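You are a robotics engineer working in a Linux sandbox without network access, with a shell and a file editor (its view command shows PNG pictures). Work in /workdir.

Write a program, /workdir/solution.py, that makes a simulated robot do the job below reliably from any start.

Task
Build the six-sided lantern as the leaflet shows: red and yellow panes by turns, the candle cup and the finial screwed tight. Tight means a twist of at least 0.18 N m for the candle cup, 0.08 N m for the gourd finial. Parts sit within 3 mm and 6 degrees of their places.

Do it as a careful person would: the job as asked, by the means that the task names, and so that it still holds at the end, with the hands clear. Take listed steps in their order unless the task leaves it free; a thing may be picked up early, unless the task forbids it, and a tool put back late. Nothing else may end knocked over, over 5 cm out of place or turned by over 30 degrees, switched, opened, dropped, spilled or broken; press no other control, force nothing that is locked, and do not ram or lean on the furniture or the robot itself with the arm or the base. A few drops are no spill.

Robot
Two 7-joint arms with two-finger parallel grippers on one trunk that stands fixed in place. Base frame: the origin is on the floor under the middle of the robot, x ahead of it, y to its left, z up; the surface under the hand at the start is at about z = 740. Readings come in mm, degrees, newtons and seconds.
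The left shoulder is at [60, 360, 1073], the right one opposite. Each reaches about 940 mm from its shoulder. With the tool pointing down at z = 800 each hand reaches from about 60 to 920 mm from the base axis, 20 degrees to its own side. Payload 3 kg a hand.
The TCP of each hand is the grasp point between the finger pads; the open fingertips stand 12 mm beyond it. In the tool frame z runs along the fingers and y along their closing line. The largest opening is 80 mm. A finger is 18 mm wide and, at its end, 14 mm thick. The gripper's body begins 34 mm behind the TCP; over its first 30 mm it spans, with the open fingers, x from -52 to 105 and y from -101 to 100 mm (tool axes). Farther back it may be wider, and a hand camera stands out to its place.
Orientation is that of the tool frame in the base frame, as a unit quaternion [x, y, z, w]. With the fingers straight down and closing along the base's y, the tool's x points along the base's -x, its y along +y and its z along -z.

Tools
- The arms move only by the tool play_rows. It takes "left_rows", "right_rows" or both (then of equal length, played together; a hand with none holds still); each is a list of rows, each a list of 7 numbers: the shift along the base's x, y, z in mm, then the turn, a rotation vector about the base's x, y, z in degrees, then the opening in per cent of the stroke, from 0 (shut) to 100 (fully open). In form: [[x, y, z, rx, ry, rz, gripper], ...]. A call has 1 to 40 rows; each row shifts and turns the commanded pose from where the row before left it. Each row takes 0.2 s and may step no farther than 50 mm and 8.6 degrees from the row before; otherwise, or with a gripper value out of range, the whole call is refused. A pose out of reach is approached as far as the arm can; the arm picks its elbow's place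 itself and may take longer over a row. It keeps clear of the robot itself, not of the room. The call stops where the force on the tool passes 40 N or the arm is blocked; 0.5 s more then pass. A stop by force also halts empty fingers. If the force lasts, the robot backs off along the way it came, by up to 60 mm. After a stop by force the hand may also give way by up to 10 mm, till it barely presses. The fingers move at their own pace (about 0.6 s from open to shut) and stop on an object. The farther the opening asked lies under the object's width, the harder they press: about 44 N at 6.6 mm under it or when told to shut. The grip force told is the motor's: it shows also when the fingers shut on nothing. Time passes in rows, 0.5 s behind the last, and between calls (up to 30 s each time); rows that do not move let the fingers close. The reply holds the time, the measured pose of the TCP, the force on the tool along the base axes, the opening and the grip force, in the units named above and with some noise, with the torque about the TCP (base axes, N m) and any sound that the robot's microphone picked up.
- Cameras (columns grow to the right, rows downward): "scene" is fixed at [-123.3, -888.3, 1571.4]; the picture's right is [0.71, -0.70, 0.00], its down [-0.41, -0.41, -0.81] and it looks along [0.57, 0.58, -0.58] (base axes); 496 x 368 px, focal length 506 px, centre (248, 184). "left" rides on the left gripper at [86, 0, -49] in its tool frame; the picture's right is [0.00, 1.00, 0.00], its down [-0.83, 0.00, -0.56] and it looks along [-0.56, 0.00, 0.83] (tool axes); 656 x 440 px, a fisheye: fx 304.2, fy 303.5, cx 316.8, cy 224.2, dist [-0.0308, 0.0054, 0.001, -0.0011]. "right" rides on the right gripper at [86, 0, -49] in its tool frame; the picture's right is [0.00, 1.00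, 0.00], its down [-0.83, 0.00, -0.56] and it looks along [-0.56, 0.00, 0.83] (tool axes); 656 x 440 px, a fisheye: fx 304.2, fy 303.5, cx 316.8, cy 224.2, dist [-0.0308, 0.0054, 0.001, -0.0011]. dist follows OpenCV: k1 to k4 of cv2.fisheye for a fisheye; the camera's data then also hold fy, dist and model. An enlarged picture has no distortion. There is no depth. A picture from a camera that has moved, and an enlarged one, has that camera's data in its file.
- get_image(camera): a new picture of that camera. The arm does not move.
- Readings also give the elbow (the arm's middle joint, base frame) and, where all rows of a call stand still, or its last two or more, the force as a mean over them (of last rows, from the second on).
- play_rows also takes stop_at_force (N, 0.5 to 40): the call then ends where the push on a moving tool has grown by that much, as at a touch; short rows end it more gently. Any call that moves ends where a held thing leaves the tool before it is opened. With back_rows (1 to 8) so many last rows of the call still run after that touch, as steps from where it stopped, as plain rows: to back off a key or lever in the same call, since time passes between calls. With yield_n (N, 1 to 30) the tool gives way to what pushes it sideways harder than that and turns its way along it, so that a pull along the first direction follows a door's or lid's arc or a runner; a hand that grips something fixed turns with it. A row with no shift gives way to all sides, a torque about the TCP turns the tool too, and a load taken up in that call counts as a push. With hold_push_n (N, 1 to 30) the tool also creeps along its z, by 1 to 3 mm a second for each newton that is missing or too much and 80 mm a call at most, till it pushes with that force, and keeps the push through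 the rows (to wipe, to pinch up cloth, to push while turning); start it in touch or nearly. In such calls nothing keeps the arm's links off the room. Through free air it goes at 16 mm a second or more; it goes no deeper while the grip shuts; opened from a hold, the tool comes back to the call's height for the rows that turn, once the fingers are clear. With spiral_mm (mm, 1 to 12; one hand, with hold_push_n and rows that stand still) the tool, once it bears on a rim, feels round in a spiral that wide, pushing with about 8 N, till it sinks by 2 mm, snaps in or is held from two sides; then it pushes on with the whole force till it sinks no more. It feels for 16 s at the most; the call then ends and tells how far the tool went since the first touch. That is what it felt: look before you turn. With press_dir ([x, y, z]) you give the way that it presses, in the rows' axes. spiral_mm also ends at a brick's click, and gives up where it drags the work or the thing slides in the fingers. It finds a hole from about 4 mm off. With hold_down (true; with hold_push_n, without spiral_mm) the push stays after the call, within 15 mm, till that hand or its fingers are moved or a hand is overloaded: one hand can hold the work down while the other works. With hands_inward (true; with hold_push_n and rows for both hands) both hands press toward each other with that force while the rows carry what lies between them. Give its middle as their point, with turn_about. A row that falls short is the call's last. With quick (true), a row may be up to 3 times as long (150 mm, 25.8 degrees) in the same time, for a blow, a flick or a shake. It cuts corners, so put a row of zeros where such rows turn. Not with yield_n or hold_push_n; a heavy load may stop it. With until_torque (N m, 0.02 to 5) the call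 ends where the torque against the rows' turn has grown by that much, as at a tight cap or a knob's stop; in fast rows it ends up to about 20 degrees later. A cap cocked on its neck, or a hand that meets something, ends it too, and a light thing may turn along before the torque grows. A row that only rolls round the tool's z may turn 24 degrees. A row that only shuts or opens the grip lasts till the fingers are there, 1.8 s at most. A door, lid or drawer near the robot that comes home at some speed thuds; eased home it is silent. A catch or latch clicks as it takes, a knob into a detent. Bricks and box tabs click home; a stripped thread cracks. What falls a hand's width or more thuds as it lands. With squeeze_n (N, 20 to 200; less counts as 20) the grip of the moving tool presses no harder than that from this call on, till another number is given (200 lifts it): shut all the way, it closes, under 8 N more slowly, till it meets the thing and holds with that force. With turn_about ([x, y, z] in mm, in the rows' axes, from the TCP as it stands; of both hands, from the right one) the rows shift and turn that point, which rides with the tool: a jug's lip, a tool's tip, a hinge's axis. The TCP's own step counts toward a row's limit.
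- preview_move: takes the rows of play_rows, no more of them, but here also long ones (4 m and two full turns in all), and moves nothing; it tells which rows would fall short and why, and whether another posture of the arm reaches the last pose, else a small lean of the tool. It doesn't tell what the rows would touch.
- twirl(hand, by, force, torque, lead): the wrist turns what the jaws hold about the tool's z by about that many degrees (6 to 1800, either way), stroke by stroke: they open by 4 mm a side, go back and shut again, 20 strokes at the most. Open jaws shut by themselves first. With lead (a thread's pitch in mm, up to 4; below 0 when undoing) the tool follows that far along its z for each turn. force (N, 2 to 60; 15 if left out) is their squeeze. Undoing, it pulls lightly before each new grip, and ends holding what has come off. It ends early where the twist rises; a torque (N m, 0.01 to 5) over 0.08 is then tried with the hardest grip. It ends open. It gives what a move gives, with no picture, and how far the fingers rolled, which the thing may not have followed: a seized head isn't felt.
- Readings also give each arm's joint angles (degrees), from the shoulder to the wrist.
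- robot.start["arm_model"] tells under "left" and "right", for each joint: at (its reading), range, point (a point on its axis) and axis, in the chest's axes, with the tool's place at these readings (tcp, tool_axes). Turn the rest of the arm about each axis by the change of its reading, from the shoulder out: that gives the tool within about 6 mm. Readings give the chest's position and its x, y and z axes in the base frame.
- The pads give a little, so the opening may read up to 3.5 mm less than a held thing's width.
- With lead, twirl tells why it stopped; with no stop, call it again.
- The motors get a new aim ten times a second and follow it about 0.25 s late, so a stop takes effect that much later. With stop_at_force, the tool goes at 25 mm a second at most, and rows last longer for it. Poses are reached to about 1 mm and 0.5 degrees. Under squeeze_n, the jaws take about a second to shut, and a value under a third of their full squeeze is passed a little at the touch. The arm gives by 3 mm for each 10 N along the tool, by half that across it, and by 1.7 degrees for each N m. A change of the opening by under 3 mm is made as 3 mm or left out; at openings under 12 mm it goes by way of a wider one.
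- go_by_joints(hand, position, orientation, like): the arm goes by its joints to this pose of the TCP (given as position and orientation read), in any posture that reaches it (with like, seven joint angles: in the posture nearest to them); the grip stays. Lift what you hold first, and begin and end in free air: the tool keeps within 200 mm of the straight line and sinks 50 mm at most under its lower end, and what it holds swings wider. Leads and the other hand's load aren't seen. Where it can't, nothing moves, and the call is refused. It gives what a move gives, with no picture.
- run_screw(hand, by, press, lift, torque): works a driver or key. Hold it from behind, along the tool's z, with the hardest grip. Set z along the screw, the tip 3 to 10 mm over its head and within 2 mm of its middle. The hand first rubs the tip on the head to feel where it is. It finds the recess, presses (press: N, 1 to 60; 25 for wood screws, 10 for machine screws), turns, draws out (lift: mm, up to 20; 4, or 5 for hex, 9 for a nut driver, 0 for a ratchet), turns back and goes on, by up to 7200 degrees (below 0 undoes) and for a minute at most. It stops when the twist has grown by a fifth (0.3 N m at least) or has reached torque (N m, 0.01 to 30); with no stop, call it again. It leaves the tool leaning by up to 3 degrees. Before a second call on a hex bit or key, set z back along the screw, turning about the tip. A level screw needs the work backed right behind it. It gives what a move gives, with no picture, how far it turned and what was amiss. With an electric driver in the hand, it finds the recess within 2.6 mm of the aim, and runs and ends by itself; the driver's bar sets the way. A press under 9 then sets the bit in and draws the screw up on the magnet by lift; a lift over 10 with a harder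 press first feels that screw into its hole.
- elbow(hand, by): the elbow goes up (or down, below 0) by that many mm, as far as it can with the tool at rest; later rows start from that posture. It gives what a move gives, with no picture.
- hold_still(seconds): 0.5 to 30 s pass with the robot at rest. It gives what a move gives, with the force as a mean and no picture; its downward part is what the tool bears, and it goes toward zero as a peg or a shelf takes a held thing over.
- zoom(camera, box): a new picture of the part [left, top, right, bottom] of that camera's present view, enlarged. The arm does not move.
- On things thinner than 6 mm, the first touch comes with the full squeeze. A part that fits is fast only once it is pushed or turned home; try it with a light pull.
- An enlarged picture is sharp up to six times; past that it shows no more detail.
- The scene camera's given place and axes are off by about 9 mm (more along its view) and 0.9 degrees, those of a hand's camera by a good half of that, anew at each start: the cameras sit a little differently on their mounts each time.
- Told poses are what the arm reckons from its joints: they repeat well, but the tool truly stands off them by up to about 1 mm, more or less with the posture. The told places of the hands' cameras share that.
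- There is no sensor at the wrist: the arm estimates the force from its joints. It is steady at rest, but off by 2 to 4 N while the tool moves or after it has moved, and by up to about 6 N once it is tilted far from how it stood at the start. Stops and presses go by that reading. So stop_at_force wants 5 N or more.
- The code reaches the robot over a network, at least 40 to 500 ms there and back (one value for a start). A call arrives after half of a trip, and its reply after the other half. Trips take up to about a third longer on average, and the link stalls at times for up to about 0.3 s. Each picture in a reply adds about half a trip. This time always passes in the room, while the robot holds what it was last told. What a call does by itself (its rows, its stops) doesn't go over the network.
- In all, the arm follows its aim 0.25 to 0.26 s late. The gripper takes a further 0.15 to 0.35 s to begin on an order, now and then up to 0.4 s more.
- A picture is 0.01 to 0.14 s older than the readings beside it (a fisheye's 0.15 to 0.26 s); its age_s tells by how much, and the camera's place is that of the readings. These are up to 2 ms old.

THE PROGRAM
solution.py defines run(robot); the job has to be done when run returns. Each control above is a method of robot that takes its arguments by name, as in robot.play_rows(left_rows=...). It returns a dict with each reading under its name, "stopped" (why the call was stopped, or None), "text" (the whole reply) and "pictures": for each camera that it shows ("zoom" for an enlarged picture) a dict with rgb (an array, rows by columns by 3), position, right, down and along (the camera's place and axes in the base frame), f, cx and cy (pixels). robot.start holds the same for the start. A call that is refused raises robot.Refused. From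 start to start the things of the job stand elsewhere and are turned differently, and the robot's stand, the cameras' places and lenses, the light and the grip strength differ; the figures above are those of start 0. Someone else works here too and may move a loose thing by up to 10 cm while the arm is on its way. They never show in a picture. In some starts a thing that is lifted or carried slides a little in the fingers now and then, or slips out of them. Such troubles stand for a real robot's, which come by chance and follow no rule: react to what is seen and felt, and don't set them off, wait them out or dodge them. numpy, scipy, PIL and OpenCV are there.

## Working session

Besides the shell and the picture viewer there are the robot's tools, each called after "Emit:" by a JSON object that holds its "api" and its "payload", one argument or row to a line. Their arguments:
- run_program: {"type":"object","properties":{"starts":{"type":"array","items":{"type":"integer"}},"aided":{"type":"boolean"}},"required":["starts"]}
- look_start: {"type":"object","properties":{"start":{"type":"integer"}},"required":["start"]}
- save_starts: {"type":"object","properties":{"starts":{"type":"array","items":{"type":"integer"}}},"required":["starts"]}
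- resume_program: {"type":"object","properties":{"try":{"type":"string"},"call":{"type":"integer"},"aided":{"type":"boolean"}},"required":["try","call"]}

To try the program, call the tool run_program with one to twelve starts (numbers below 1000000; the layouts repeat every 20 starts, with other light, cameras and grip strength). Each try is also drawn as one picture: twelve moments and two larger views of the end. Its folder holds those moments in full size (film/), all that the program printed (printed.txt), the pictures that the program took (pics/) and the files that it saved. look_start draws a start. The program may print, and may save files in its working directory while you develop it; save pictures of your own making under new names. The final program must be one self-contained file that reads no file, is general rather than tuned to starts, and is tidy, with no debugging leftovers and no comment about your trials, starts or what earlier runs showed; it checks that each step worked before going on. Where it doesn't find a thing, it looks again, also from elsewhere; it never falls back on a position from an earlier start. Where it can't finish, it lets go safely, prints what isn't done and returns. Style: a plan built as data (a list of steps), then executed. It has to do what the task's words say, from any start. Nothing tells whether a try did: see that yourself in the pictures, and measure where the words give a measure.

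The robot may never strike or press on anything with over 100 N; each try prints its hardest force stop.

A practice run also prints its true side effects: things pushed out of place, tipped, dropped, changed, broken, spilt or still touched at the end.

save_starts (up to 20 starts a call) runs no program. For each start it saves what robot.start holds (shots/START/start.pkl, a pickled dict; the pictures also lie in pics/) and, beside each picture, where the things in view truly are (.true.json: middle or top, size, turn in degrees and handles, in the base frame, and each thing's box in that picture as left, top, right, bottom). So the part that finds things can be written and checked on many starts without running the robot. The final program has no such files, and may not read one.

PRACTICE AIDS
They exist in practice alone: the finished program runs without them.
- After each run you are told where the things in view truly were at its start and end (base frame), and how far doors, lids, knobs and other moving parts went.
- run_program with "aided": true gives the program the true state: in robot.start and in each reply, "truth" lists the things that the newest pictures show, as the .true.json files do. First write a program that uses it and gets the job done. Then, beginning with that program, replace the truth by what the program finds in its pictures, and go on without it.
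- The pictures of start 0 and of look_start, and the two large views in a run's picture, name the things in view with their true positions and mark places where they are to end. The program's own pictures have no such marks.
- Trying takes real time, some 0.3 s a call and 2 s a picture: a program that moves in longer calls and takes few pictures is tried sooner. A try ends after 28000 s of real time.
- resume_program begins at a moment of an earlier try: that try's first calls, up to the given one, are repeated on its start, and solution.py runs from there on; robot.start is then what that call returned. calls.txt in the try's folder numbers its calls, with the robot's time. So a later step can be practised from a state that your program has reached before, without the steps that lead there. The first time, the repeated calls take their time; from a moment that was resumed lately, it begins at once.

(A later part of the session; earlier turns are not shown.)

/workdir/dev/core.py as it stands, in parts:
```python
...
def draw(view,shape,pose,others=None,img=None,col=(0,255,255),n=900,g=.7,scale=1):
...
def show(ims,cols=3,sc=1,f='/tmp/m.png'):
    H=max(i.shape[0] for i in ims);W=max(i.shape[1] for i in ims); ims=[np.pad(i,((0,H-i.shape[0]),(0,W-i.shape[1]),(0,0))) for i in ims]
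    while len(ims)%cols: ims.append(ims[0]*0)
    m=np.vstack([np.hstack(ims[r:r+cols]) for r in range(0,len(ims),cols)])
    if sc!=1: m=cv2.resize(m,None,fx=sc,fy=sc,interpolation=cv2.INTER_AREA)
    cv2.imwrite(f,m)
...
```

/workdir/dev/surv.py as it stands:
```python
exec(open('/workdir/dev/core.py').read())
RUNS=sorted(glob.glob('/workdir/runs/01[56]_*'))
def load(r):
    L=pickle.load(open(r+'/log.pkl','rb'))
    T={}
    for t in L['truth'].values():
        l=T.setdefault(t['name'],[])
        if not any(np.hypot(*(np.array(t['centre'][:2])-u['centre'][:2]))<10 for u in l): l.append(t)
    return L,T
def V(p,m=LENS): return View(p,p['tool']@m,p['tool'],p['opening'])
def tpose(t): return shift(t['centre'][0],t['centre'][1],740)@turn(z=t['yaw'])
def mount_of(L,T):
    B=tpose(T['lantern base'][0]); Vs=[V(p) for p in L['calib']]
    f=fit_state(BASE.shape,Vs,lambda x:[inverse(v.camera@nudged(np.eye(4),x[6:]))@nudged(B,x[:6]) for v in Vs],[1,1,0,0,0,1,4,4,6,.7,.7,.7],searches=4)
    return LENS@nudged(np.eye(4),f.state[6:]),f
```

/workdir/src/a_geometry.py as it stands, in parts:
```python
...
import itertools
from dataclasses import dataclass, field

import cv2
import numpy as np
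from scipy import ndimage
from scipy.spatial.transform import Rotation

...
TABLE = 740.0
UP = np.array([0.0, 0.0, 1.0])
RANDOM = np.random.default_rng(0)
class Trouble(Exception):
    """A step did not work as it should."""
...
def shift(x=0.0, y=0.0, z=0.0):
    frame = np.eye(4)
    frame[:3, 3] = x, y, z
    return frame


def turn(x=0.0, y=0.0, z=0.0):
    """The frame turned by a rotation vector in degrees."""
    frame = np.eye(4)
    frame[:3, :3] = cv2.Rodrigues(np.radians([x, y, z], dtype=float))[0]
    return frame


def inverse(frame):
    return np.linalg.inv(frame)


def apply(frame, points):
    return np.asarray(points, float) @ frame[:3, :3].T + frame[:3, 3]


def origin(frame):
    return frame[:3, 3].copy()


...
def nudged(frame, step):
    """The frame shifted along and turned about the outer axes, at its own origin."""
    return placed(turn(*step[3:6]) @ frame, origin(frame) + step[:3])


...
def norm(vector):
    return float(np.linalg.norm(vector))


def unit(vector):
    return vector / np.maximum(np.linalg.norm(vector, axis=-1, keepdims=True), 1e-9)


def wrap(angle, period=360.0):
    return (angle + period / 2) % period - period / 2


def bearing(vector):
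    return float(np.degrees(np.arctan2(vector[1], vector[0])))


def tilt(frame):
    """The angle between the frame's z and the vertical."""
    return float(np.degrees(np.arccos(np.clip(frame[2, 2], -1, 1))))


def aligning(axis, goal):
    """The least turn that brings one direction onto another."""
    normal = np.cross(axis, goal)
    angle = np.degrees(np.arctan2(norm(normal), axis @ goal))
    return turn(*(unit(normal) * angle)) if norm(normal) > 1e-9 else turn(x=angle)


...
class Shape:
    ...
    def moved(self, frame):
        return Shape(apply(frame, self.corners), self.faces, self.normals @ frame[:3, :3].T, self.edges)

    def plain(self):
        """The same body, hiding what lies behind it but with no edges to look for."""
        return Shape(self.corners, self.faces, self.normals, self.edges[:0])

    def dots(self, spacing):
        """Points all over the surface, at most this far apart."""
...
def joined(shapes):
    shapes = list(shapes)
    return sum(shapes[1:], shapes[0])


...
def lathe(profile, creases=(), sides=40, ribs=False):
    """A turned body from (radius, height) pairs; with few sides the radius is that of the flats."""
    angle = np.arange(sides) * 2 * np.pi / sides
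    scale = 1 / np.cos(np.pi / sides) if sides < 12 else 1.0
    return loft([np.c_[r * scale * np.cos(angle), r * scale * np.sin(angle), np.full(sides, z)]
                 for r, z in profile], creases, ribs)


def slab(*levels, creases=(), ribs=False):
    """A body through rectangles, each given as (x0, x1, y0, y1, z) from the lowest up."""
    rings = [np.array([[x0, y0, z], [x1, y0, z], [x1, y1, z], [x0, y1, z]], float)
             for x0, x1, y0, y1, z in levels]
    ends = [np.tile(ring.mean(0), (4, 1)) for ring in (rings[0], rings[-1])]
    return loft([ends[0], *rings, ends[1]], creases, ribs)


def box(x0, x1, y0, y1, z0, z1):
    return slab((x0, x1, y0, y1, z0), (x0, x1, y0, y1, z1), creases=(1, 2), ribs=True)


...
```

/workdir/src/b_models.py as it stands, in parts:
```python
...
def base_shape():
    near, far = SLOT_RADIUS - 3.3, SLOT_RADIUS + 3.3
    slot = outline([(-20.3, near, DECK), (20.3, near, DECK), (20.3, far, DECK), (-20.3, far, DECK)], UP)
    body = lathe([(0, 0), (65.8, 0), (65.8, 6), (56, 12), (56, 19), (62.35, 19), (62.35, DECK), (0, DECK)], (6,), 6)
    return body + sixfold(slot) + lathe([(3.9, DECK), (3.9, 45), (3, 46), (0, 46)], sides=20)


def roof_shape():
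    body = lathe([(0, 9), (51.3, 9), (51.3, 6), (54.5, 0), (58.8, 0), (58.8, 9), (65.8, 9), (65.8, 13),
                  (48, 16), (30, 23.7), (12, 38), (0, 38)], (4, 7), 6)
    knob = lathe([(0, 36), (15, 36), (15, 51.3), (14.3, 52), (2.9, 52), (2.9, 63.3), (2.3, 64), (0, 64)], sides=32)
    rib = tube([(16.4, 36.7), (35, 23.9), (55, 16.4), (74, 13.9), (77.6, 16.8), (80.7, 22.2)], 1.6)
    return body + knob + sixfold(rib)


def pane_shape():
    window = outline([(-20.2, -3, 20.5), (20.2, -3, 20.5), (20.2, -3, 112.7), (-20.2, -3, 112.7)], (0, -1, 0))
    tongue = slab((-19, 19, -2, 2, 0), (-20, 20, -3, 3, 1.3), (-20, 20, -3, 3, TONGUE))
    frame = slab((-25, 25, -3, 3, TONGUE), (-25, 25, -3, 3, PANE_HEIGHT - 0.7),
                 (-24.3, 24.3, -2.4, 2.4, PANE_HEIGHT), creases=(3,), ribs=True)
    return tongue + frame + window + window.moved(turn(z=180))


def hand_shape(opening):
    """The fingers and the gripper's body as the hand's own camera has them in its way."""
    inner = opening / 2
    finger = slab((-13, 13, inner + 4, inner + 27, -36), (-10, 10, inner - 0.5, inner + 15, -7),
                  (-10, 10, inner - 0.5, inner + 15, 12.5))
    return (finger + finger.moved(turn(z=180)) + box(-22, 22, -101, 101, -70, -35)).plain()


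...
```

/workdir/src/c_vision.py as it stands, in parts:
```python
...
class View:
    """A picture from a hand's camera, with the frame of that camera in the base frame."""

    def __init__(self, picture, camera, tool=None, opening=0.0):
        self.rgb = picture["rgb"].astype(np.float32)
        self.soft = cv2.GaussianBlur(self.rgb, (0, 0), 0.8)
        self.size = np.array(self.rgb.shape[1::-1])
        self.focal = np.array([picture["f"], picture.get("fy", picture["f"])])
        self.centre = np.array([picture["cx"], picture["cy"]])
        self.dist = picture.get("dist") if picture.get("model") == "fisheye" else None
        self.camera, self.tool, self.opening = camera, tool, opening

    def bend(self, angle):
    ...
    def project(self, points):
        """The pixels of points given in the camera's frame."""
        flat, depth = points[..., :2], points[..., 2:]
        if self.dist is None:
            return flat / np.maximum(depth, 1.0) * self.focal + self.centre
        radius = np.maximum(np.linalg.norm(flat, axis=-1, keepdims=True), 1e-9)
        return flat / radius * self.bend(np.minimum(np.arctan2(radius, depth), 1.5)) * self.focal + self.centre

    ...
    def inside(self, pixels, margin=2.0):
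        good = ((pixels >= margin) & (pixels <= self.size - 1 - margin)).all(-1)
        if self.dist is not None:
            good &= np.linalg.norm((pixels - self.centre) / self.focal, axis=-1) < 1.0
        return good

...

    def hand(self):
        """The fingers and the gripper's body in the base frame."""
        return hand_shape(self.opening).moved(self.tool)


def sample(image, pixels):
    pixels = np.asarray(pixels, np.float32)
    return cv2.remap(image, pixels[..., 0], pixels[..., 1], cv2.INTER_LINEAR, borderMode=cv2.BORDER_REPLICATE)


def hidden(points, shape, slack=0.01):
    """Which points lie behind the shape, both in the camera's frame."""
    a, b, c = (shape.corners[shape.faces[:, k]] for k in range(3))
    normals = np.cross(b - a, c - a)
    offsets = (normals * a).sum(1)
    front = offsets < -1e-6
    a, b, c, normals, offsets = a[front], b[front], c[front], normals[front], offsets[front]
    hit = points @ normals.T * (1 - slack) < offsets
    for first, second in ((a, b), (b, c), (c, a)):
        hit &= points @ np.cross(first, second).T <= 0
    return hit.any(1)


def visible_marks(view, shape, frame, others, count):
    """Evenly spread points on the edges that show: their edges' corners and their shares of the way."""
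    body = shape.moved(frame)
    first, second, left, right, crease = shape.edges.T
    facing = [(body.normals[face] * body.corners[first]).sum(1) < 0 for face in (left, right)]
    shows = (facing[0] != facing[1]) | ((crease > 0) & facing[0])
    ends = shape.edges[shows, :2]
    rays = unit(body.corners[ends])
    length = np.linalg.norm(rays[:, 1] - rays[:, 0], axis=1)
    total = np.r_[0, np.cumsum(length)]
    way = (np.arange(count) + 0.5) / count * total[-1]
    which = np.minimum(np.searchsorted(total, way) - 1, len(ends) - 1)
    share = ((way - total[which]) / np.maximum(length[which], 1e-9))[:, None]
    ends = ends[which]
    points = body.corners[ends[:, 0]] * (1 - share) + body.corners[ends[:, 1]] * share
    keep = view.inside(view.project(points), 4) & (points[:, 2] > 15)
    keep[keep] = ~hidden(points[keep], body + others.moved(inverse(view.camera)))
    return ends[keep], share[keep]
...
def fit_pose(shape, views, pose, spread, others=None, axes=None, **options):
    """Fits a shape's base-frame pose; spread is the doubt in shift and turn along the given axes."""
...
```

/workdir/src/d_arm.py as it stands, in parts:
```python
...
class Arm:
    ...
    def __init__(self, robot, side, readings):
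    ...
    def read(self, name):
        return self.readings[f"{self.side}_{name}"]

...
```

View /tmp/m.png

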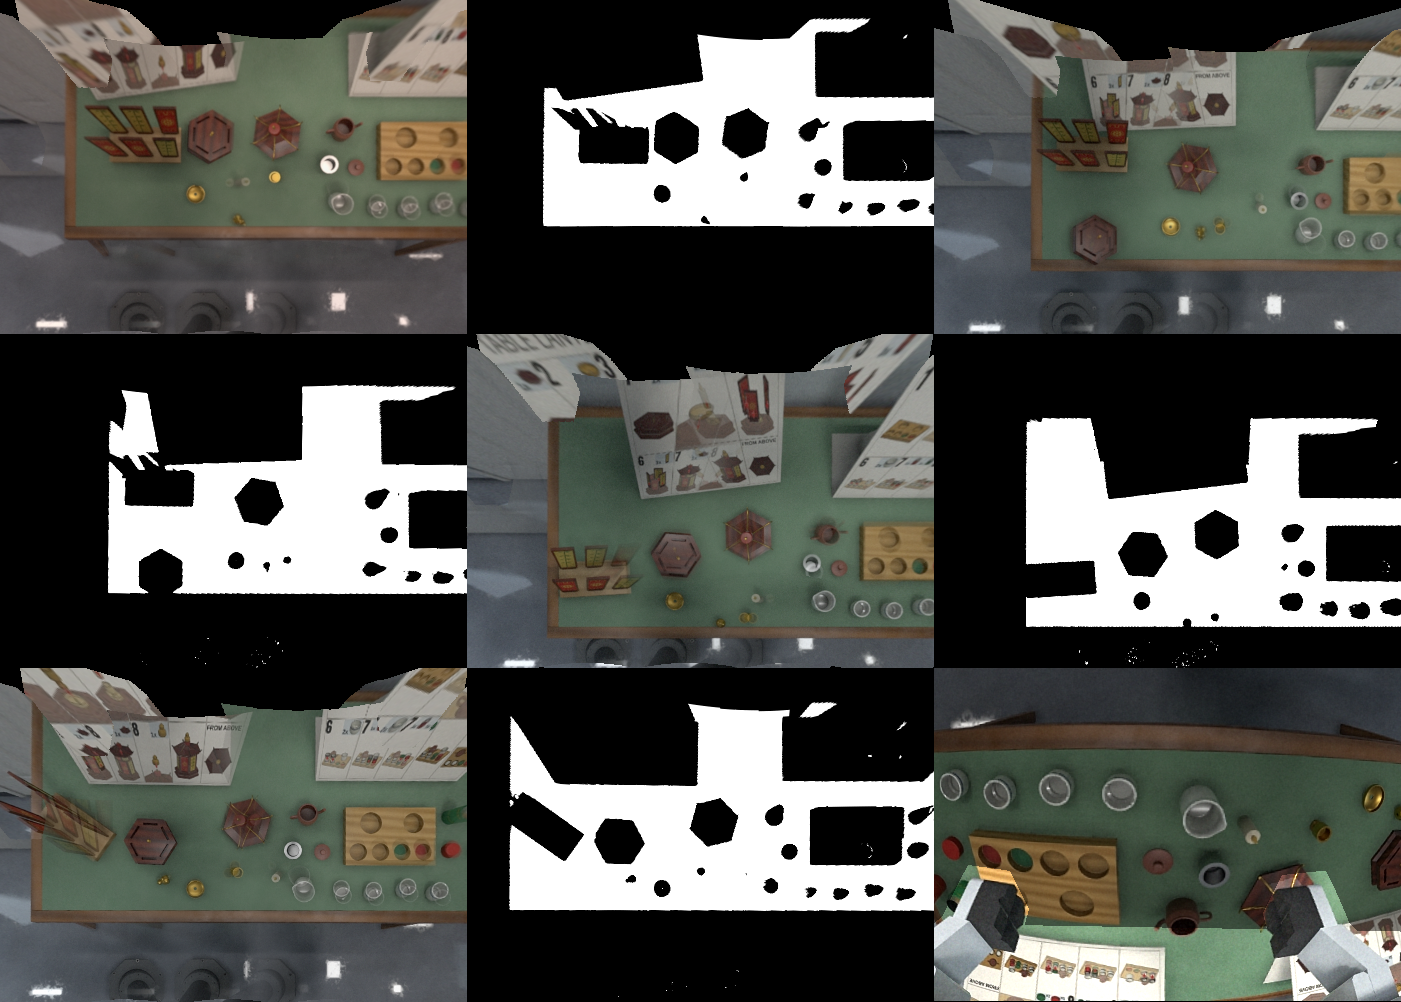

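```bash
cd /workdir; python3 - <<'EOF'
import re
p='src/a_geometry.py'; s=open(p).read()
s=s.replace("from dataclasses import dataclass, field\n","from dataclasses import dataclass, field\nfrom functools import cached_property\n")
open(p,'w').write(s)

p='src/b_models.py'; s=open(p).read()
a=s.index("def hand_shape"); 
s=s[:a]+'''def finger_shapes(opening):
    """The tips and shanks of both fingers, with a little to spare."""
    inner = opening / 2
    tip = box(-10, 10, inner - 0.5, inner + 15, -7, 12.5)
    shank = slab((-13, 13, inner + 4, inner + 27, -36), (-10, 10, inner - 0.5, inner + 15, -7))
    return [shape.moved(turn(z=side)).plain() for shape in (tip, shank) for side in (0, 180)]


def hand_boxes(opening):
    """The hand as boxes in the tool frame, each a low and a high corner: the fingers come first."""
    inner = opening / 2
    return np.array([
        [(-9, inner, -7), (9, inner + 14.5, 12)], [(-9, -inner - 14.5, -7), (9, -inner, 12)],
        [(-11, inner, -18), (11, inner + 21, -7)], [(-11, -inner - 21, -18), (11, -inner, -7)],
        [(-12, inner, -34), (12, inner + 27, -18)], [(-12, -inner - 27, -34), (12, -inner, -18)],
        [(-26, -101, -48), (26, 101, -34)], [(-33, -103, -105), (33, 103, -48)],
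        [(-52, -45, -105), (-26, 45, -39)], [(26, -28, -125), (98, 28, -42)], [(98, -28, -125), (112, 28, -60)],
        [(-55, -55, -275), (55, 55, -105)]], float)


@dataclass(eq=False)
class Kind:
    """A sort of thing, with its z up as it is mounted.

    It is held across its width at the grip height, and lying on its side at the flank height.
    It looks the same after a turn by its symmetry (0: any turn), and rights itself from a lean.
    """
    name: str
    shape: Shape
    tints: tuple
    grip: float = 0.0
    flank: float = 0.0
    width: float = 0.0
    symmetry: float = 0.0
    lean: float = 0.0

    def __post_init__(self):
        self.bounds = np.array([self.shape.corners.min(0), self.shape.corners.max(0)])
        self.middle, self.height = self.bounds.mean(0), self.bounds[1, 2]
        self.radius = float(np.linalg.norm(self.shape.corners - self.middle, axis=1).max())
        self.dots = self.shape.dots(np.clip(self.radius / 18, 3.5, 9))
        self.hull = self.shape.corners[ConvexHull(self.shape.corners).vertices]


BASE = Kind("base", base_shape(), ("rosewood",), symmetry=60)
HOLDER = Kind("holder", box(-102, 102, -50, 50, 0, 20), ("beech",), symmetry=180)
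LEAFLET = Kind("leaflet", slab((-210, 210, -96.5, 96.5, 0), (-210, 210, -1, 1, 265), ribs=True),
               ("cream", "grey", "brass", "rosewood", "red"), symmetry=180)
ROOF = Kind("roof", roof_shape(), ("rosewood",), grip=51.5, width=30, symmetry=60, lean=10)
RED = Kind("red pane", pane_shape(), ("red",), grip=112, flank=105, width=6, symmetry=180)
YELLOW = Kind("yellow pane", pane_shape(), ("brass",), grip=112, flank=105, width=6, symmetry=180)
PAN = Kind("drip pan", lathe([(4.5, 2), (4.5, 0), (20, 0), (26, 5), (26, 12), (24.6, 12), (24.6, 5.3), (19, 2),
                              (4.5, 2), (4.5, 0)], (1, 3, 4, 5, 6, 8)),
           ("brass",), grip=14, flank=8, width=52, lean=30)
CUP = Kind("candle cup", lathe([(0, 12), (4.3, 12), (4.3, 0), (11, 0), (11, 3), (8, 6), (8, 11), (14.5, 16),
                                (14.5, 34), (12.6, 34), (11.25, 33), (11.25, 18), (0, 18)], (2, 3, 4, 7, 8, 10)),
           ("brass",), grip=26.5, flank=25, width=29, lean=14)
CANDLE = Kind("candle", lathe([(0, 0), (10, 0), (10.9, 1), (10.9, 52), (2.4, 52), (4.4, 57.7), (1, 70), (0, 70)],
                              (3,)), ("cream",), grip=44, flank=44, width=22, lean=7)
FINIAL = Kind("finial", lathe([(0, 9), (3.3, 9), (3.3, 0), (11, 0), (13.5, 3), (13.5, 14), (11, 18), (6, 21),
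                               (8.5, 25), (8.5, 29), (0.05, 38), (0, 38)], (2, 3)),
              ("brass",), grip=15, flank=10, width=27, lean=22)
PANES = (RED, YELLOW)

HOLDER_SLOTS = [shift(x, y, 6) for y in (-33, 33) for x in (-72, 0, 72)]
HOLDER_LEAN = turn(x=-6)
LENS = np.array([[0, -0.8269, -0.5624, 86], [1, 0, 0, 0], [0, -0.5624, 0.8269, -48.6], [0, 0, 0, 1]])

# Colours as the logarithms of red and blue over green, less those of the felt.
TINTS = {"felt": (0, 0), "brass": (0.47, -0.58), "cream": (0.29, 0.05), "grey": (0.22, 0.22),
         "rosewood": (0.76, 0.06), "beech": (0.48, -0.16), "red": (1.3, -0.2)}


@dataclass(eq=False)
class Thing:
    """A thing on the table. Its pose is None while it is missing, and counts from its host if it has one."""
    kind: Kind
    local: np.ndarray = None
    host: "Thing" = None

    @property
    def pose(self):
        return self.host.pose @ self.local if self.host else self.local

    def put(self, pose, host=None):
        self.local, self.host = inverse(host.pose) @ pose if host else pose, host

    @property
    def middle(self):
        return apply(self.pose, self.kind.middle)

    @property
    def hull(self):
        return apply(self.pose, self.kind.hull)
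'''
open(p,'w').write(s)
p='src/a_geometry.py'; s=open(p).read()
s=s.replace("from scipy.spatial.transform","from scipy.spatial import ConvexHull\nfrom scipy.spatial.transform")
open(p,'w').write(s)

p='src/c_vision.py'; s=open(p).read()
s=s.replace('''    def __init__(self, picture, camera, tool=None, opening=0.0):
''','''    def __init__(self, picture, camera=None, tool=None, opening=0.0, felt=None):
''').replace('''        self.camera, self.tool, self.opening = camera, tool, opening
''','''        self.camera, self.tool, self.opening, self.felt = camera, tool, opening, felt
''')
a=s.index("    def hand(self):"); b=s.index("def sample(")
s=s[:a]+'''    def hand(self):
        """The fingers in the base frame."""
        return joined(finger_shapes(self.opening)).moved(self.tool)

    def silhouette(self, points, margin=0):
        """The pixels covered by the convex hull of these points."""
        mask = np.zeros(self.rgb.shape[:2], np.uint8)
        points = apply(inverse(self.camera), points)
        if (points[:, 2] > 5).sum() > 2:
            corners = np.clip(self.project(points[points[:, 2] > 5]), -3000, 3000)
            line = cv2.convexHull(np.rint(corners).astype(np.int32))
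            cv2.fillConvexPoly(mask, line, 1)
            cv2.polylines(mask, [line], True, 1, 2 * margin + 1)
        return mask > 0

    @cached_property
    def open_pixels(self):
        """The pixels that show the room rather than the fingers or the lens's rim."""
        pixels = np.dstack(np.meshgrid(*map(np.arange, self.size)))
        fingers = [self.silhouette(apply(self.tool, shape.corners), 3) for shape in finger_shapes(self.opening)]
        return self.inside(pixels, 1) & ~np.any(fingers, 0)

    @cached_property
    def chroma(self):
        soft = cv2.GaussianBlur(self.rgb, (0, 0), 0.8 if self.dist else 2.0) + 4
        return np.log(soft[..., [0, 2]] / soft[..., 1:2])

    def felt_chroma(self):
        """The colour in which this camera shows the felt, if it shows enough of it."""
        green = (self.chroma.max(2) < -0.04) & (self.chroma.sum(2) < -0.25) & (self.soft[..., 1] > 30)
        return np.median(self.chroma[green], 0) if green.mean() > 0.03 else self.felt

    @cached_property
    def labels(self):
        """Each pixel's nearest tint; the felt's counts only where it is close."""
        distance = np.stack([np.linalg.norm(self.chroma - self.felt - tint, axis=2) for tint in TINTS.values()])
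        distance[0] = np.where(distance[0] < 0.115, 0, 9)
        return np.where(self.open_pixels, distance.argmin(0), -1)

    def tinted(self, *tints):
        return np.isin(self.labels, [list(TINTS).index(tint) for tint in tints])


'''+s[b:]
open(p,'w').write(s)
EOF
cat > src/d_search.py <<'EOF'


# ------------------------------------------------------------------ finding things

CELL = 4.0
GRID = np.dstack(np.meshgrid(np.arange(180, 1220, CELL), np.arange(-860, 560, CELL), [TABLE], indexing="ij"))
GRID = GRID.reshape(*GRID.shape[:2], 3)


def from_above(views, images, height=0.0):
    """The views' images laid on the grid at a height over the table, and where each view sees it."""
    pixels = [view.pixels(GRID + height * UP) for view in views]
    seen = [view.inside(at) & (sample(view.open_pixels.astype(np.float32), at) > 0.99)
            for view, at in zip(views, pixels)]
    return np.array([sample(image.astype(np.float32), at) for image, at in zip(images, pixels)]) * seen, np.array(seen)


def share_from_above(views, tints, height):
    """For each cell, the share of the views that show one of the tints there."""
    shown, seen = from_above(views, [view.tinted(*tints) for view in views], height)
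    return shown.sum(0) / np.maximum(seen.sum(0), 1)


def bare_felt(views):
    """The cells that some view shows to be bare, and all cells within the table's rim."""
    bare = from_above(views, [view.tinted("felt") for view in views])[0].max(0) > 0.8
    patches, _ = ndimage.label(ndimage.binary_opening(bare, iterations=2))
    sizes = np.bincount(patches[patches > 0], minlength=2)
    cells = np.argwhere(np.isin(patches, np.flatnonzero(sizes > 400)))
    if not len(cells):
        raise Trouble("the table is not in sight")
    rim = cv2.boxPoints(cv2.minAreaRect(cells[:, ::-1].astype(np.float32)))
    table = cv2.fillConvexPoly(np.zeros(bare.shape, np.uint8), np.rint(rim).astype(np.int32), 1) > 0
    return bare & table, table


def peaks(score, spacing, count):
    """The best cells of a map that lie at least this far apart."""
    cells = np.argwhere((score == ndimage.maximum_filter(score, int(2 * spacing / CELL) + 1)) & (score > 0))
    return [tuple(cell) for cell in cells[np.argsort(-score[tuple(cells.T)])[:count]]]


def match_blocks(terms, yaws, spacing, count):
    """The best poses on the table, with their scores, for a sum of map means over rectangles that turn with it."""
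    reach = np.hypot(*np.abs([block for _, block, _ in terms]).reshape(-1, 2, 2).max((0, 2)))
    line = np.arange(-int(reach / CELL), int(reach / CELL) + 1) * CELL
    offsets = np.dstack(np.meshgrid(line, line, indexing="ij"))
    scores = []
    for yaw in yaws:
        x, y = np.moveaxis(offsets @ turn(z=yaw)[:2, :2], 2, 0)
        score = 0
        for layer, (x0, x1, y0, y1), weight in terms:
            kernel = ((x >= x0) & (x <= x1) & (y >= y0) & (y <= y1)).astype(np.float32)
            score += weight * cv2.filter2D(layer.astype(np.float32), -1, kernel / kernel.sum(),
                                           borderType=cv2.BORDER_CONSTANT)
        scores.append(score)
    best, which = np.max(scores, 0), np.argmax(scores, 0)
    return [(best[cell], shift(*GRID[cell]) @ turn(z=yaws[which[cell]])) for cell in peaks(best, spacing, count)]


def find_leaflets(views, bare, table):
    """The leaflets, by the long straight foot of their printed sides, which face the robot."""
    paper = share_from_above(views, ("cream", "grey"), 0) * (table & ~bare)
    terms = [(paper, (-205, 205, -94, -30), 1.0), (bare, (-205, 205, -94, -80), -2.0),
             (bare, (-205, 205, -115, -99), 0.7), (bare, (-235, -215, -94, -30), 0.25),
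             (bare, (215, 235, -94, -30), 0.25)]
    found = match_blocks(terms, np.arange(-126, -53, 3.0), 300, 2)
    return [pose for score, pose in found if score > 0.95]


def find_holder(views, bare, table):
    """The holder's pose, by its footprint and the edges of the panes that lean in it."""
    rack = joined([HOLDER.shape] + [RED.shape.moved(slot @ HOLDER_LEAN) for slot in HOLDER_SLOTS])
    wood = share_from_above(views, ("beech", "red", "rosewood"), 15) * (table & ~bare)
    terms = [(wood, (-100, 100, -48, 48), 1.0), (bare, (-100, 100, -48, 48), -3.0),
             (bare, (-100, 100, -68, -53), 0.3), (bare, (-100, 100, 53, 68), 0.3),
             (bare, (-118, -105, -48, 48), 0.2), (bare, (105, 118, -48, 48), 0.2)]
    fits = [fit_pose(rack, views, pose @ turn(z=side), (6, 6, 0, 0, 0, 2.5), count=200)
            for _, pose in match_blocks(terms, np.arange(-180, 0, 5.0), 100, 3) for side in (0, 180)]
    return max(fits, key=lambda fit: fit.support)


def evidence(view, kind, known):
    """1 where the picture has the kind's colour and no known thing accounts for that, -1 on the felt."""
    likely = view.tinted(*kind.tints)
    for thing in known:
        likely &= ~view.silhouette(thing.hull, 3) | view.tinted(*set(kind.tints) - set(disguises(thing.kind)))
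    return likely.astype(np.float32) - view.tinted("felt")


def disguises(kind):
    """All the tints that a kind can show, in its trim or under glare."""
    extra = {"rosewood": ("cream", "red"), "beech": ("cream", "brass"), "brass": ("cream",), "red": ()}
    return (*kind.tints, *extra.get(kind.tints[0], ()), *(("rosewood", "cream") if kind in PANES else ()))


def likely_spots(kind, views, known, table, heights, count):
    """The points, best first, at which the views agree on a patch of the kind's colour and size."""
    images = [evidence(view, kind, known) for view in views]
    votes = []
    for height in heights:
        shown, seen = from_above(views, images, height)
        votes.append((shown.sum(0) + shown.min(0).clip(None, 0)) / np.maximum(seen.sum(0), 2))
    size = min(kind.radius, kind.bounds[1, 0] * 1.3) / CELL
    votes = ndimage.gaussian_filter(np.clip(votes, 0, None), (0, size * 0.45, size * 0.45))
    score = votes.max(0) - ndimage.gaussian_filter(votes.max(0), size * 1.5)
    score *= ndimage.binary_dilation(table, iterations=8) * (score > 0.06)
    return [GRID[cell] + UP * heights[votes[:, cell[0], cell[1]].argmax()] for cell in peaks(score, size * CELL, count)]


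def overlap(kind, pose, views, images):
    """How well the kind's silhouette at a pose matches evidence that was halved in size, up to 1."""
    points, total = apply(pose, kind.hull), 0.0
    for view, (image, mass) in zip(views, images):
        corners = np.clip(view.pixels(points) / 2, -3000, 3000)
        mask = cv2.fillConvexPoly(np.zeros(image.shape, np.uint8), cv2.convexHull(corners.astype(np.int32)), 1)
        area = cv2.countNonZero(mask)
        total += 2 * cv2.mean(image, mask)[0] * area / max(area + mass, 1)
    return total / len(views)


def near_evidence(kind, point, views, known):
    """Each view's evidence around a point, halved in size, with its amount."""
    ball = point + (kind.radius + 8) * unit(np.array(list(itertools.product((-1, -0.4, 0.4, 1), repeat=3))))
    images = [evidence(view, kind, known) for view in views]
    images = [np.minimum(image, view.silhouette(ball))[::2, ::2].copy() for view, image in zip(views, images)]
    return [(image, image.clip(0).sum()) for image in images]


def resting(kind, pose):
    """The pose raised or lowered until the thing touches the table."""
    return shift(z=TABLE - apply(pose, kind.hull)[:, 2].min()) @ pose


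def recognise(kind, point, views, known, anyhow=False):
    """Fits a kind near a point: standing or lying on the table or, from two views, perched anyhow."""
    images = near_evidence(kind, point, views, known)
    ray = unit(point - origin(views[0].camera))

    def seed():
        leans = [RANDOM.uniform(0, 180)] if anyhow else [0] if kind in (BASE, ROOF) else [0, 90, 90, 90, 180]
        spin = RANDOM.uniform(0, 360) if anyhow else 0
        pose = turn(z=RANDOM.uniform(0, 360)) @ turn(x=RANDOM.choice(leans)) @ turn(z=spin) @ shift(*-kind.middle)
        height = point[2] if anyhow else apply(resting(kind, pose), kind.middle)[2]
        return shift(*(point + ray * (height - point[2]) / ray[2])) @ pose

    def jittered(pose, scale):
        step = RANDOM.standard_normal(6) * scale * np.repeat([2 + kind.radius / 10, 12], 3) * freedom
        return nudged(pose @ shift(*kind.middle), step) @ shift(*-kind.middle)

    freedom = np.ones(6) if anyhow else np.array([1, 1, 0, 0, 0, 1])
    trials = [jittered(seed(), 1.0) for _ in range(1200 if anyhow else 150)]
    climbers = sorted(((overlap(kind, pose, views, images), pose) for pose in trials), key=lambda pair: -pair[0])
    climbers = distinct(kind, climbers, 10 if anyhow else 5)
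    for scale in np.geomspace(1.0, 0.15, 70 if anyhow else 30):
        for index, (score, pose) in enumerate(climbers):
            trial = jittered(pose, scale)
            climbers[index] = max((score, pose), (overlap(kind, trial, views, images), trial), key=lambda pair: pair[0])
    fits = []
    for score, pose in climbers:
        if score > max(pair[0] for pair in climbers) - 0.15:
            fit = refit(kind, views, pose, known, 3.0 if anyhow else 2.0, anyhow)
            fit.support *= np.clip(overlap(kind, fit.pose, views, images) / 0.7, 0, 1.3)
            fits.append(fit)
    return max(fits, key=lambda fit: fit.support)


def distinct(kind, scored, count):
    """The first scored poses that are turned clearly otherwise than those before them."""
    kept = []
    for score, pose in scored:
        if len(kept) < count and all(misalignment(kind, pose, other) > 14 for _, other in kept):
            kept.append((score, pose))
    return kept


def misalignment(kind, pose, other):
    """The angle between two poses, leaving out turns that make no difference to the kind."""
    between = inverse(pose) @ other
    spin = wrap(bearing((aligning(between[:3, 2], UP) @ between)[:3, 0]), kind.symmetry) if kind.symmetry else 0
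    return float(np.hypot(tilt(between), spin))


def refit(kind, views, pose, known, doubt, anyhow=False):
    """Fits a thing's edges from a pose on; unless it may be perched, it keeps its height and how it rests."""
    middle = shift(*kind.middle)
    lying = 30 < tilt(pose) < 150 and kind not in PANES
    rock = 3 * doubt if anyhow else 3.0 if lying else 0.0
    spin = 3 * doubt if kind.symmetry or lying or anyhow else 0.0
    near = [thing for thing in known if norm(thing.middle - apply(pose, kind.middle)) < thing.kind.radius + 120]
    others = joined(thing.kind.shape.moved(thing.pose).plain() for thing in near) if near else None
    fit = fit_pose(kind.shape.moved(inverse(middle)), views, pose @ middle,
                   (doubt, doubt, doubt if anyhow else 0.5, rock, rock, spin), others)
    fit.pose = fit.pose @ inverse(middle)
    return fit
EOF
mv src/d_arm.py src/e_arm.py
python3 - <<'EOF'
p='/workdir/dev/surv.py'; s=open(p).read()
s=s.replace("def V(p,m=LENS): return View(p,p['tool']@m,p['tool'],p['opening'])","""def V(p,m=LENS,felt=None):
    v=View(p,p['tool']@m,p['tool'],p['opening'],felt)
    if felt is None: v.felt=v.felt_chroma()
    return v""")
open(p,'w').write(s)
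EOF
cat > /tmp/v.py <<'EOF'
exec(open('/workdir/dev/surv.py').read())
def err(pose,t,sym=0):
    e=origin(pose)[:2]-tpose(t)[:2,3]; return '(%.0f,%.0f|%.0f)'%(*e,wrap(bearing(pose[:3,0])-t['yaw'],sym or 360))
for r in RUNS:
    L,T=load(r); t0=time.time(); Vs=[V(p) for p in L['wide']]
    bare,table=bare_felt(Vs); t1=time.time()
    lf=find_leaflets(Vs,bare,table); t2=time.time()
    H=find_holder(Vs,bare,table); t3=time.time()
    known=[Thing(LEAFLET,p) for p in lf]+[Thing(HOLDER,H.pose)]+[Thing(RED,H.pose@s@HOLDER_LEAN) for s in HOLDER_SLOTS]
    sp=likely_spots(BASE,Vs,known,table,(20,),4); t4=time.time()
    print(r[-8:],'leaf',[err(p,T['leaflet'][0],180) if 'leaflet' in T else origin(p) for p in lf],'H',err(H.pose,T['panel holder'][0]),'%.2f'%H.support,np.diff([t0,t1,t2,t3,t4]).round(1))
    for p in sp:
        near=sorted(Vs,key=lambda v:norm(origin(v.camera)-p))[:2]
        o=[]
        for k,n in ((BASE,'lantern base'),(ROOF,'lantern roof')):
            f=recognise(k,p,near,known); o.append('%s %.2f %s'%(k.name,f.support,err(f.pose,T[n][0],60)))
        print('     ',p[:2],o,round(time.time()-t4,1))
EOF
python3 /tmp/v.py
```

```text
Traceback (most recent call last):
  File "/tmp/v.py", line 5, in <module>
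    L,T=load(r); t0=time.time(); Vs=[V(p) for p in L['wide']]
                                     ~^^^
  File "<string>", line 12, in V
  File "/workdir/src/c_vision.py", line 81, in felt_chroma
    green = (self.chroma.max(2) < -0.04) & (self.chroma.sum(2) < -0.25) & (self.soft[..., 1] > 30)
             ^^^^^^^^^^^
  File "/workdir/src/c_vision.py", line 76, in chroma
    soft = cv2.GaussianBlur(self.rgb, (0, 0), 0.8 if self.dist else 2.0) + 4
                                                     ^^^^^^^^^
ValueError: The truth value of an array with more than one element is ambiguous. Use a.any() or a.all()
```

```bash
cd /workdir; sed -i 's/0.8 if self.dist else 2.0/2.0 if self.dist is None else 0.8/' src/c_vision.py; timeout 550 python3 /tmp/v.py
```

```text
_start11 leaf ['(-5,5|1)', '(-25,-759|-8)'] H (-6,4|0) 0.70 [0.3 0.6 1.7 0.1]
      [ 784. -124.] ['base 1.00 (-7,4|-0)', 'roof 0.38 (-17,216|4)'] 0.5
      [ 792. -328.] ['base 0.27 (1,-202|-5)', 'roof 0.43 (-6,4|-1)'] 1.0
      [ 804. -524.] ['base 0.00 (65,-409|-0)', 'roof 0.00 (59,-205|8)'] 1.5
      [ 684. -556.] ['base 0.00 (-57,-549|-11)', 'roof 0.00 (-69,-313|-7)'] 1.7
_start20 leaf ['(-4,-4|0)', '(0,-796|0)'] H (-1,-6|0) 0.80 [0.3 0.5 1.6 0.1]
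      [ 636. -216.] ['base 0.69 (-1,-6|-0)', 'roof 0.19 (23,222|-7)'] 0.5
      [ 616. -440.] ['base 0.48 (-23,-232|8)', 'roof 0.60 (-1,-6|0)'] 0.9
      [ 656. -636.] ['base 0.00 (4,-469|-13)', 'roof 0.00 (44,-255|14)'] 1.3
5_start3 leaf ['(1,4|1)', '(-3,-660|-2)'] H (-1,-2|-0) 0.75 [0.3 0.6 1.6 0.1]
      [476.   8.] ['base 0.60 (0,-4|0)', 'roof 0.19 (-218,291|-20)'] 0.5
      [ 700. -276.] ['base 0.29 (211,-295|19)', 'roof 0.56 (-0,-2|0)'] 1.0
      [ 708. -632.] ['base 0.00 (249,-702|27)', 'roof 0.00 (25,-398|28)'] 1.4
_start44 leaf ['(2,6|0)', '(-42,-718|3)'] H (4,7|0) 0.64 [0.2 0.6 1.5 0.1]
      [404.  64.] ['base 0.66 (3,6|-0)', 'roof 0.22 (-248,353|-17)'] 0.5
      [ 676. -284.] ['base 0.26 (253,-349|19)', 'roof 0.46 (4,6|0)'] 1.0
      [ 660. -616.] ['base 0.00 (251,-726|-9)', 'roof 0.00 (19,-369|-26)'] 1.4
_start22 leaf ['(-2,8|1)', '(14,-700|-2)'] H (-4,1|-0) 0.70 [0.3 0.6 1.5 0.1]
      [484. -68.] ['base 0.98 (-2,-1|0)', 'roof 0.34 (-200,174|24)'] 0.4
      [ 672. -240.] ['base 0.32 (193,-175|-26)', 'roof 0.53 (-1,-1|-1)'] 0.9
      [ 708. -576.] ['base 0.00 (241,-553|18)', 'roof 0.00 (52,-377|-4)'] 1.3
_start28 leaf ['(-1,5|0)', '(-5,769|3)'] H (-5,4|-0) 0.74 [0.2 0.5 1.5 0.1]
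      [480.   4.] ['base 0.65 (-3,3|0)', 'roof 0.22 (-159,61|6)'] 0.4
      [640. -48.] ['base 0.41 (152,-56|-5)', 'roof 0.60 (-4,4|-0)'] 0.8
      [ 652. -472.] ['base 0.00 (125,-472|23)', 'roof 0.00 (-15,-488|20)'] 1.3
      [ 544. -504.] ['base 0.00 (31,-476|27)', 'roof 0.00 (-64,-512|15)'] 1.7
_start33 leaf ['(-2,-11|-1)', '(-22,-607|-7)'] H (-12,-3|0) 0.63 [0.2 0.5 1.4 0.1]
      [ 528. -128.] ['base 0.60 (-10,-4|-0)', 'roof 0.35 (-70,215|23)'] 0.4
      [ 592. -352.] ['base 0.33 (49,-223|-22)', 'roof 0.48 (-10,-2|-1)'] 0.9
      [ 488. -620.] ['base 0.00 (-22,-547|-17)', 'roof 0.00 (-93,-352|26)'] 1.2
      [ 592. -588.] ['base 0.00 (6,-459|9)', 'roof 0.00 (-52,-236|12)'] 1.6
_start36 leaf ['(0,9|-0)', '(12,-683|15)'] H (-1,5|0) 0.71 [0.3 0.6 1.6 0.1]
      [700. -16.] ['base 0.83 (-1,6|-1)', 'roof 0.34 (14,185|-2)'] 0.6
      [ 684. -196.] ['base 0.30 (-17,-163|3)', 'roof 0.47 (-1,6|-0)'] 1.1
      [ 756. -468.] ['base 0.00 (103,-457|-26)', 'roof 0.00 (33,-244|-21)'] 1.5
_start45 leaf ['(24,0|-2)', '(24,-696|-2)'] H (11,14|-2) 0.59 [0.2 0.6 1.6 0.1]
      [684.  52.] ['base 0.61 (3,1|-2)', 'roof 0.42 (-53,282|-17)'] 0.5
      [ 732. -244.] ['base 0.35 (52,-282|14)', 'roof 0.45 (1,2|-0)'] 1.0
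      [ 644. -468.] ['base 0.00 (-1,-577|11)', 'roof 0.00 (-60,-310|-13)'] 1.4
      [ 756. -432.] ['base 0.00 (133,-460|-16)', 'roof 0.00 (35,-146|-3)'] 2.0
_start54 leaf ['(-11,729|0)', '(5,-7|0)'] H (-5,1|0) 0.75 [0.2 0.6 1.7 0.1]
      [552. -32.] ['base 0.86 (-4,0|1)', 'roof 0.30 (-32,213|27)'] 0.6
      [ 584. -256.] ['base 0.36 (24,-211|-28)', 'roof 0.54 (-5,-1|-1)'] 1.1
      [ 496. -512.] ['base 0.00 (-52,-527|10)', 'roof 0.00 (-78,-332|-23)'] 1.6
      [ 600. -480.] ['base 0.00 (1,-436|-18)', 'roof 0.00 (-34,-219|17)'] 2.2
_start66 leaf ['(-4,6|2)', '(-20,-654|-4)'] H (-6,-1|1) 0.68 [0.3 0.6 1.8 0.1]
      [ 748. -140.] ['base 0.77 (-3,-2|0)', 'roof 0.33 (-16,267|12)'] 0.6
      [ 768. -412.] ['base 0.25 (19,-275|-8)', 'roof 0.43 (-3,-3|1)'] 1.1
      [ 760. -628.] ['base 0.00 (17,-536|-5)', 'roof 0.00 (-14,-264|-2)'] 1.6
_start79 leaf ['(-6,6|-1)', '(-34,-622|-1)'] H (-7,4|-1) 0.71 [0.3 0.6 1.7 0.1]
      [692. -76.] ['base 0.95 (-8,4|-0)', 'roof 0.28 (-40,283|-22)'] 0.6
      [ 720. -356.] ['base 0.29 (27,-277|22)', 'roof 0.49 (-8,4|0)'] 1.1
      [ 700. -520.] ['base 0.00 (10,-385|11)', 'roof 0.00 (-11,-75|5)'] 1.6
      [ 588. -860.] ['base 0.01 (-62,-720|26)', 'roof 0.02 (-96,-431|16)'] 2.2
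```

```bash
cd /workdir; cat > /tmp/v.py <<'EOF'
exec(open('/workdir/dev/surv.py').read())
names={'drip pan':PAN,'candle cup':CUP,'gourd finial':FINIAL,'battery candle':CANDLE}
ims=[]
for r in RUNS:
    L,T=load(r); m,_=mount_of(L,T); Vs=[V(p,m) for p in L['wide']]
    bare,table=bare_felt(Vs); H=tpose(T['panel holder'][0])
    known=[Thing(LEAFLET,p) for p in find_leaflets(Vs,bare,table)]+[Thing(HOLDER,H)]+[Thing(RED if i in (0,1,5) else YELLOW,H@s@HOLDER_LEAN) for i,s in enumerate(HOLDER_SLOTS)]+[Thing(BASE,tpose(T['lantern base'][0])),Thing(ROOF,tpose(T['lantern roof'][0]))]
    def who(p):
        d,n=min((norm(p[:2]-t['centre'][:2]),n) for n,l in T.items() for t in l); return '%s:%d'%(n.split()[-1][:4],d) if d<30 else '?%d,%d'%tuple(p[:2])
    t0=time.time(); print(r[-8:],end=' ')
    for k in (PAN,CUP,CANDLE): print(k.name[-4:],[who(p) for p in likely_spots(k,Vs,known,table,(4,14,28,44),5)],end=' ')
    print(round(time.time()-t0,1)); out=[]
    for z in L['zoom']:
        v=V(z,m,Vs[3].felt); c=np.array(T[z['name']][0]['centre'])+[3,-3,0]; t0=time.time()
        fs=[recognise(k,c,[v],known) for k in names.values()]; b=int(np.argmax([f.support for f in fs])); f=fs[b]; k=list(names.values())[b]
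        out.append('%s[%s]%s'%(z['name'].split()[-1][:4],' '.join('%2d'%(f.support*100) for f in fs), '%.0f/%.0f'%(norm(apply(f.pose,k.middle)-c+[3,-3,0]),tilt(f.pose)) if z['name'] in names else ''))
        if z['name']=='gourd finial': ims.append(cv2.resize(draw(v,k.shape,f.pose)[130:-130,130:-130],(230,230),interpolation=cv2.INTER_AREA))
    print('     ',' '.join(out),round(time.time()-t0,1))
show(ims,6)
EOF
timeout 570 python3 /tmp/v.py
```

```text
_start11  pan ['pan:1', 'cup:2', 'fini:3', '?808,-860', '?804,-736']  cup ['cup:2', 'pan:7', 'fini:3', '?812,-848', '?804,-740'] ndle ['cand:1', '?700,-796', 'lid:22', '?804,-484', '?1172,-512'] 0.9
      pan[108 16 17  0]2/0 cand[ 0  0  0 76]2/0 cup[10 105 50  0]1/0 fini[11 16 101  4]1/90 infu[ 0  0  0  0] pitc[ 0  0  0  0] lid[ 0  0  0  0] cup[ 0  0  0  0] 0.9
_start20  pan ['pan:2', 'cup:1', 'fini:6', '?548,-860', '?648,-736']  cup ['pan:3', 'cup:1', 'fini:6', '?648,-736', '?652,-836'] ndle ['cand:2', '?548,-860', '?340,-508', '?344,-536', '?368,64'] 0.8
      pan[103 12 16  0]1/0 cand[ 0  0  0 67]2/0 cup[ 4 111 47  1]1/0 fini[ 9 18 100  0]1/90 infu[ 0  0  0  0] pitc[ 0  0  0  0] 0.9
5_start3  pan ['pan:2', 'cup:1', 'fini:5', '?692,-728', '?600,-860']  cup ['pan:5', 'cup:1', 'fini:5', '?700,-728', '?696,-824'] ndle ['cand:2', '?592,-860', '?412,84', '?396,12', '?396,-16'] 0.8
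      pan[107 14 18  0]1/0 cand[ 0  0  0 62]2/0 cup[ 5 110 50  0]2/0 fini[10 22 106  0]1/90 infu[ 0  0  0  0] pitc[ 0  0  0  0] 0.9
_start44  pan ['pan:3', 'cup:0', 'fini:2', '?548,-860', '?532,-728']  cup ['pan:3', 'cup:0', 'fini:2', '?528,-728', '?652,-728'] ndle ['cand:3', '?544,-860', 'pot:29', '?660,-672', 'pot:23'] 0.8
      pan[105 13 14  0]1/0 cand[ 0  0  0 64]2/0 cup[ 5 107 49  0]1/0 fini[ 9 17 101  0]2/90 infu[ 0  0  0  0] pitc[ 0  0  0  0] 0.9
_start22  pan ['pan:1', 'cup:1', 'fini:4', '?704,-688', '?688,-860']  cup ['pan:4', 'cup:3', 'fini:4', '?708,-688', '?704,-784'] ndle ['cand:3', '?396,-68', '?608,-860', '?400,76', '?408,240'] 0.8
      pan[104 15 18  0]0/0 cand[ 0  0  0 78]2/0 cup[ 4 113 47  0]1/0 fini[ 4 16 101  0]1/90 infu[ 0  0  0  0] lid[ 0  0  0  0] pitc[ 0  0  0  0] 0.9
_start28  pan ['pan:1', 'cup:2', 'fini:4', '?644,-804', '?644,-588']  cup ['cup:2', 'pan:5', 'fini:4', '?636,-808', '?652,-588'] ndle ['?640,-860', 'cand:1', '?552,-752', '?368,-548', '?368,-508'] 0.8
      pan[109 12 17  0]0/0 cand[ 0  0  0 92]1/0 cup[ 7 111 54  0]1/0 fini[ 6 16 105  0]1/90 infu[ 0  0  0  0] lid[ 0  0  0  0] pitc[ 0  0  0  0] cup[ 0  0  0  0] 0.8
_start33  pan ['pan:1', 'cup:1', 'fini:3', '?584,-860', '?596,-684']  cup ['cup:1', 'pan:5', 'fini:3', '?584,-860', '?604,-684'] ndle ['cand:2', '?504,-840', '?488,-812', '?320,-596', '?300,76'] 0.7
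      pan[106 19 18  0]1/0 cand[ 0  0  0 94]1/0 cup[13 106 55  9]1/0 fini[13 21 91  1]1/0 infu[ 0  0  0  0] pitc[ 0  0  0  0] lid[ 0  0  0  0] 0.7
_start36  pan ['pan:2', 'cup:3', 'fini:5', '?736,-792', '?752,-684']  cup ['pan:6', 'cup:3', 'fini:8', '?756,-804', '?732,-796'] ndle ['cand:1', '?732,-860', '?648,-744', '?440,-88', '?440,0'] 0.7
      pan[104 16 18  0]1/0 cand[ 0  0  0 96]1/0 cup[14 106 46  0]1/0 fini[11 17 90  0]1/90 infu[ 0  0  0  0] lid[ 0  0  0  0] pitc[ 0  0  0  0] cup[ 0  0  0  0] 0.8
_start45  pan ['pan:2', 'cup:3', 'fini:7', '?744,-756', '?756,-632']  cup ['cup:3', 'pan:2', 'fini:7', '?740,-760', '?760,-632'] ndle ['cand:1', '?656,-704', '?736,-800', '?768,-860', '?788,360'] 0.7
      pan[106 15 16  0]2/0 cand[ 0  0  0 98]2/0 cup[ 8 113 55  0]2/0 fini[ 5 12 103  0]2/90 infu[ 0  0  0  0] lid[ 0  0  0  0] pitc[ 0  0  0  0] cup[ 0  0  0  0] 0.7
_start54  pan ['pan:3', 'cup:2', 'fini:7', '?588,-792', '?600,-588']  cup ['cup:2', 'pan:7', 'fini:7', '?608,-588', '?584,-808'] ndle ['cand:4', '?600,-860', '?500,-744', '?300,92', '?316,-564'] 0.7
      pan[101 18 19  0]3/0 cand[ 0  0  0 21]2/180 cup[19 113 54  0]3/0 fini[ 9 16 105  0]1/90 infu[ 0  0  0  0] lid[ 0  0  0  0] pitc[ 0  0  0  0] cup[ 0  0  0  0] 0.8
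_start66  pan ['pan:1', '?756,-736', 'cup:2', 'fini:2', '?756,-832']  cup ['pan:5', 'cup:2', 'fini:2', '?760,-736', '?756,-832'] ndle ['cand:5', '?444,-84', '?452,188', '?448,112', '?448,-40'] 0.7
      pan[107 16 17  0]3/0 cand[ 0  0  0 85]2/0 cup[ 6 109 56  0]2/0 fini[ 7 13 93  0]1/90 infu[ 0  0  0  0] pitc[ 0  0  0  0] 0.7
_start79  pan ['pan:0', 'cup:3', 'fini:2', '?700,-860', '?700,-640']  cup ['cup:3', 'pan:0', 'fini:2', '?704,-640', '?704,-860'] ndle ['cand:3', '?608,-804', '?420,-552', '?420,-600', '?412,292'] 0.7
      pan[113 12 15  0]2/0 cand[ 0  0  0 95]2/0 cup[ 8 111 52  0]2/0 fini[ 7 15 105  0]2/89 infu[ 0  0  0  0] lid[ 0  0  0  0] pitc[ 0  0  0  0] cup[ 0  0  0  1] 0.8
```

View /tmp/m.png

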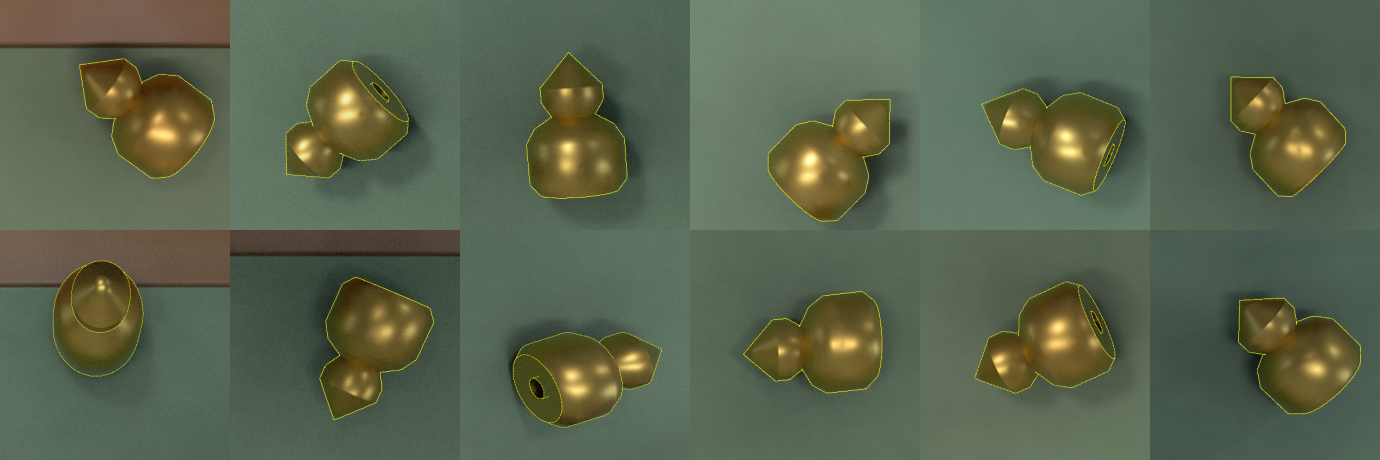

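```bash
cd /workdir; cat >> dev/surv.py <<'EOF'
PAL=np.array([[60,120,60],[0,200,255],[255,255,255],[140,140,140],[40,40,120],[100,160,220],[0,0,255],[0,0,0]],'u1')
def lab(v): return PAL[v.labels]
EOF
cat > /tmp/v.py <<'EOF'
exec(open('/workdir/dev/surv.py').read())
ims=[]
for r in [RUNS[i] for i in (0,1,2,9)]:
    L,T=load(r); m,_=mount_of(L,T); w=V(L['wide'][3],m)
    z=[z for z in L['zoom'] if z['name']=='battery candle'][0]; v=V(z,m,w.felt)
    ims+=[cv2.resize(i,(300,300)) for i in (draw(v,CANDLE.shape,tpose(T['battery candle'][0])),lab(v))]
    print(np.median(v.chroma[v.tinted('felt')]-v.felt,0))
w=V(L['wide'][1],m); ims+=[cv2.resize(lab(w),None,fx=.68,fy=.68)[:,70:370]]
v=V(L['calib'][0],m,w.felt); ims+=[cv2.resize(lab(v),(300,300))]
show(ims,5)
EOF
timeout 570 python3 /tmp/v.py
```

```text
[-0.003 -0.009]
[ 0.009 -0.001]
[ 0.    -0.003]
[0.    0.005]
```

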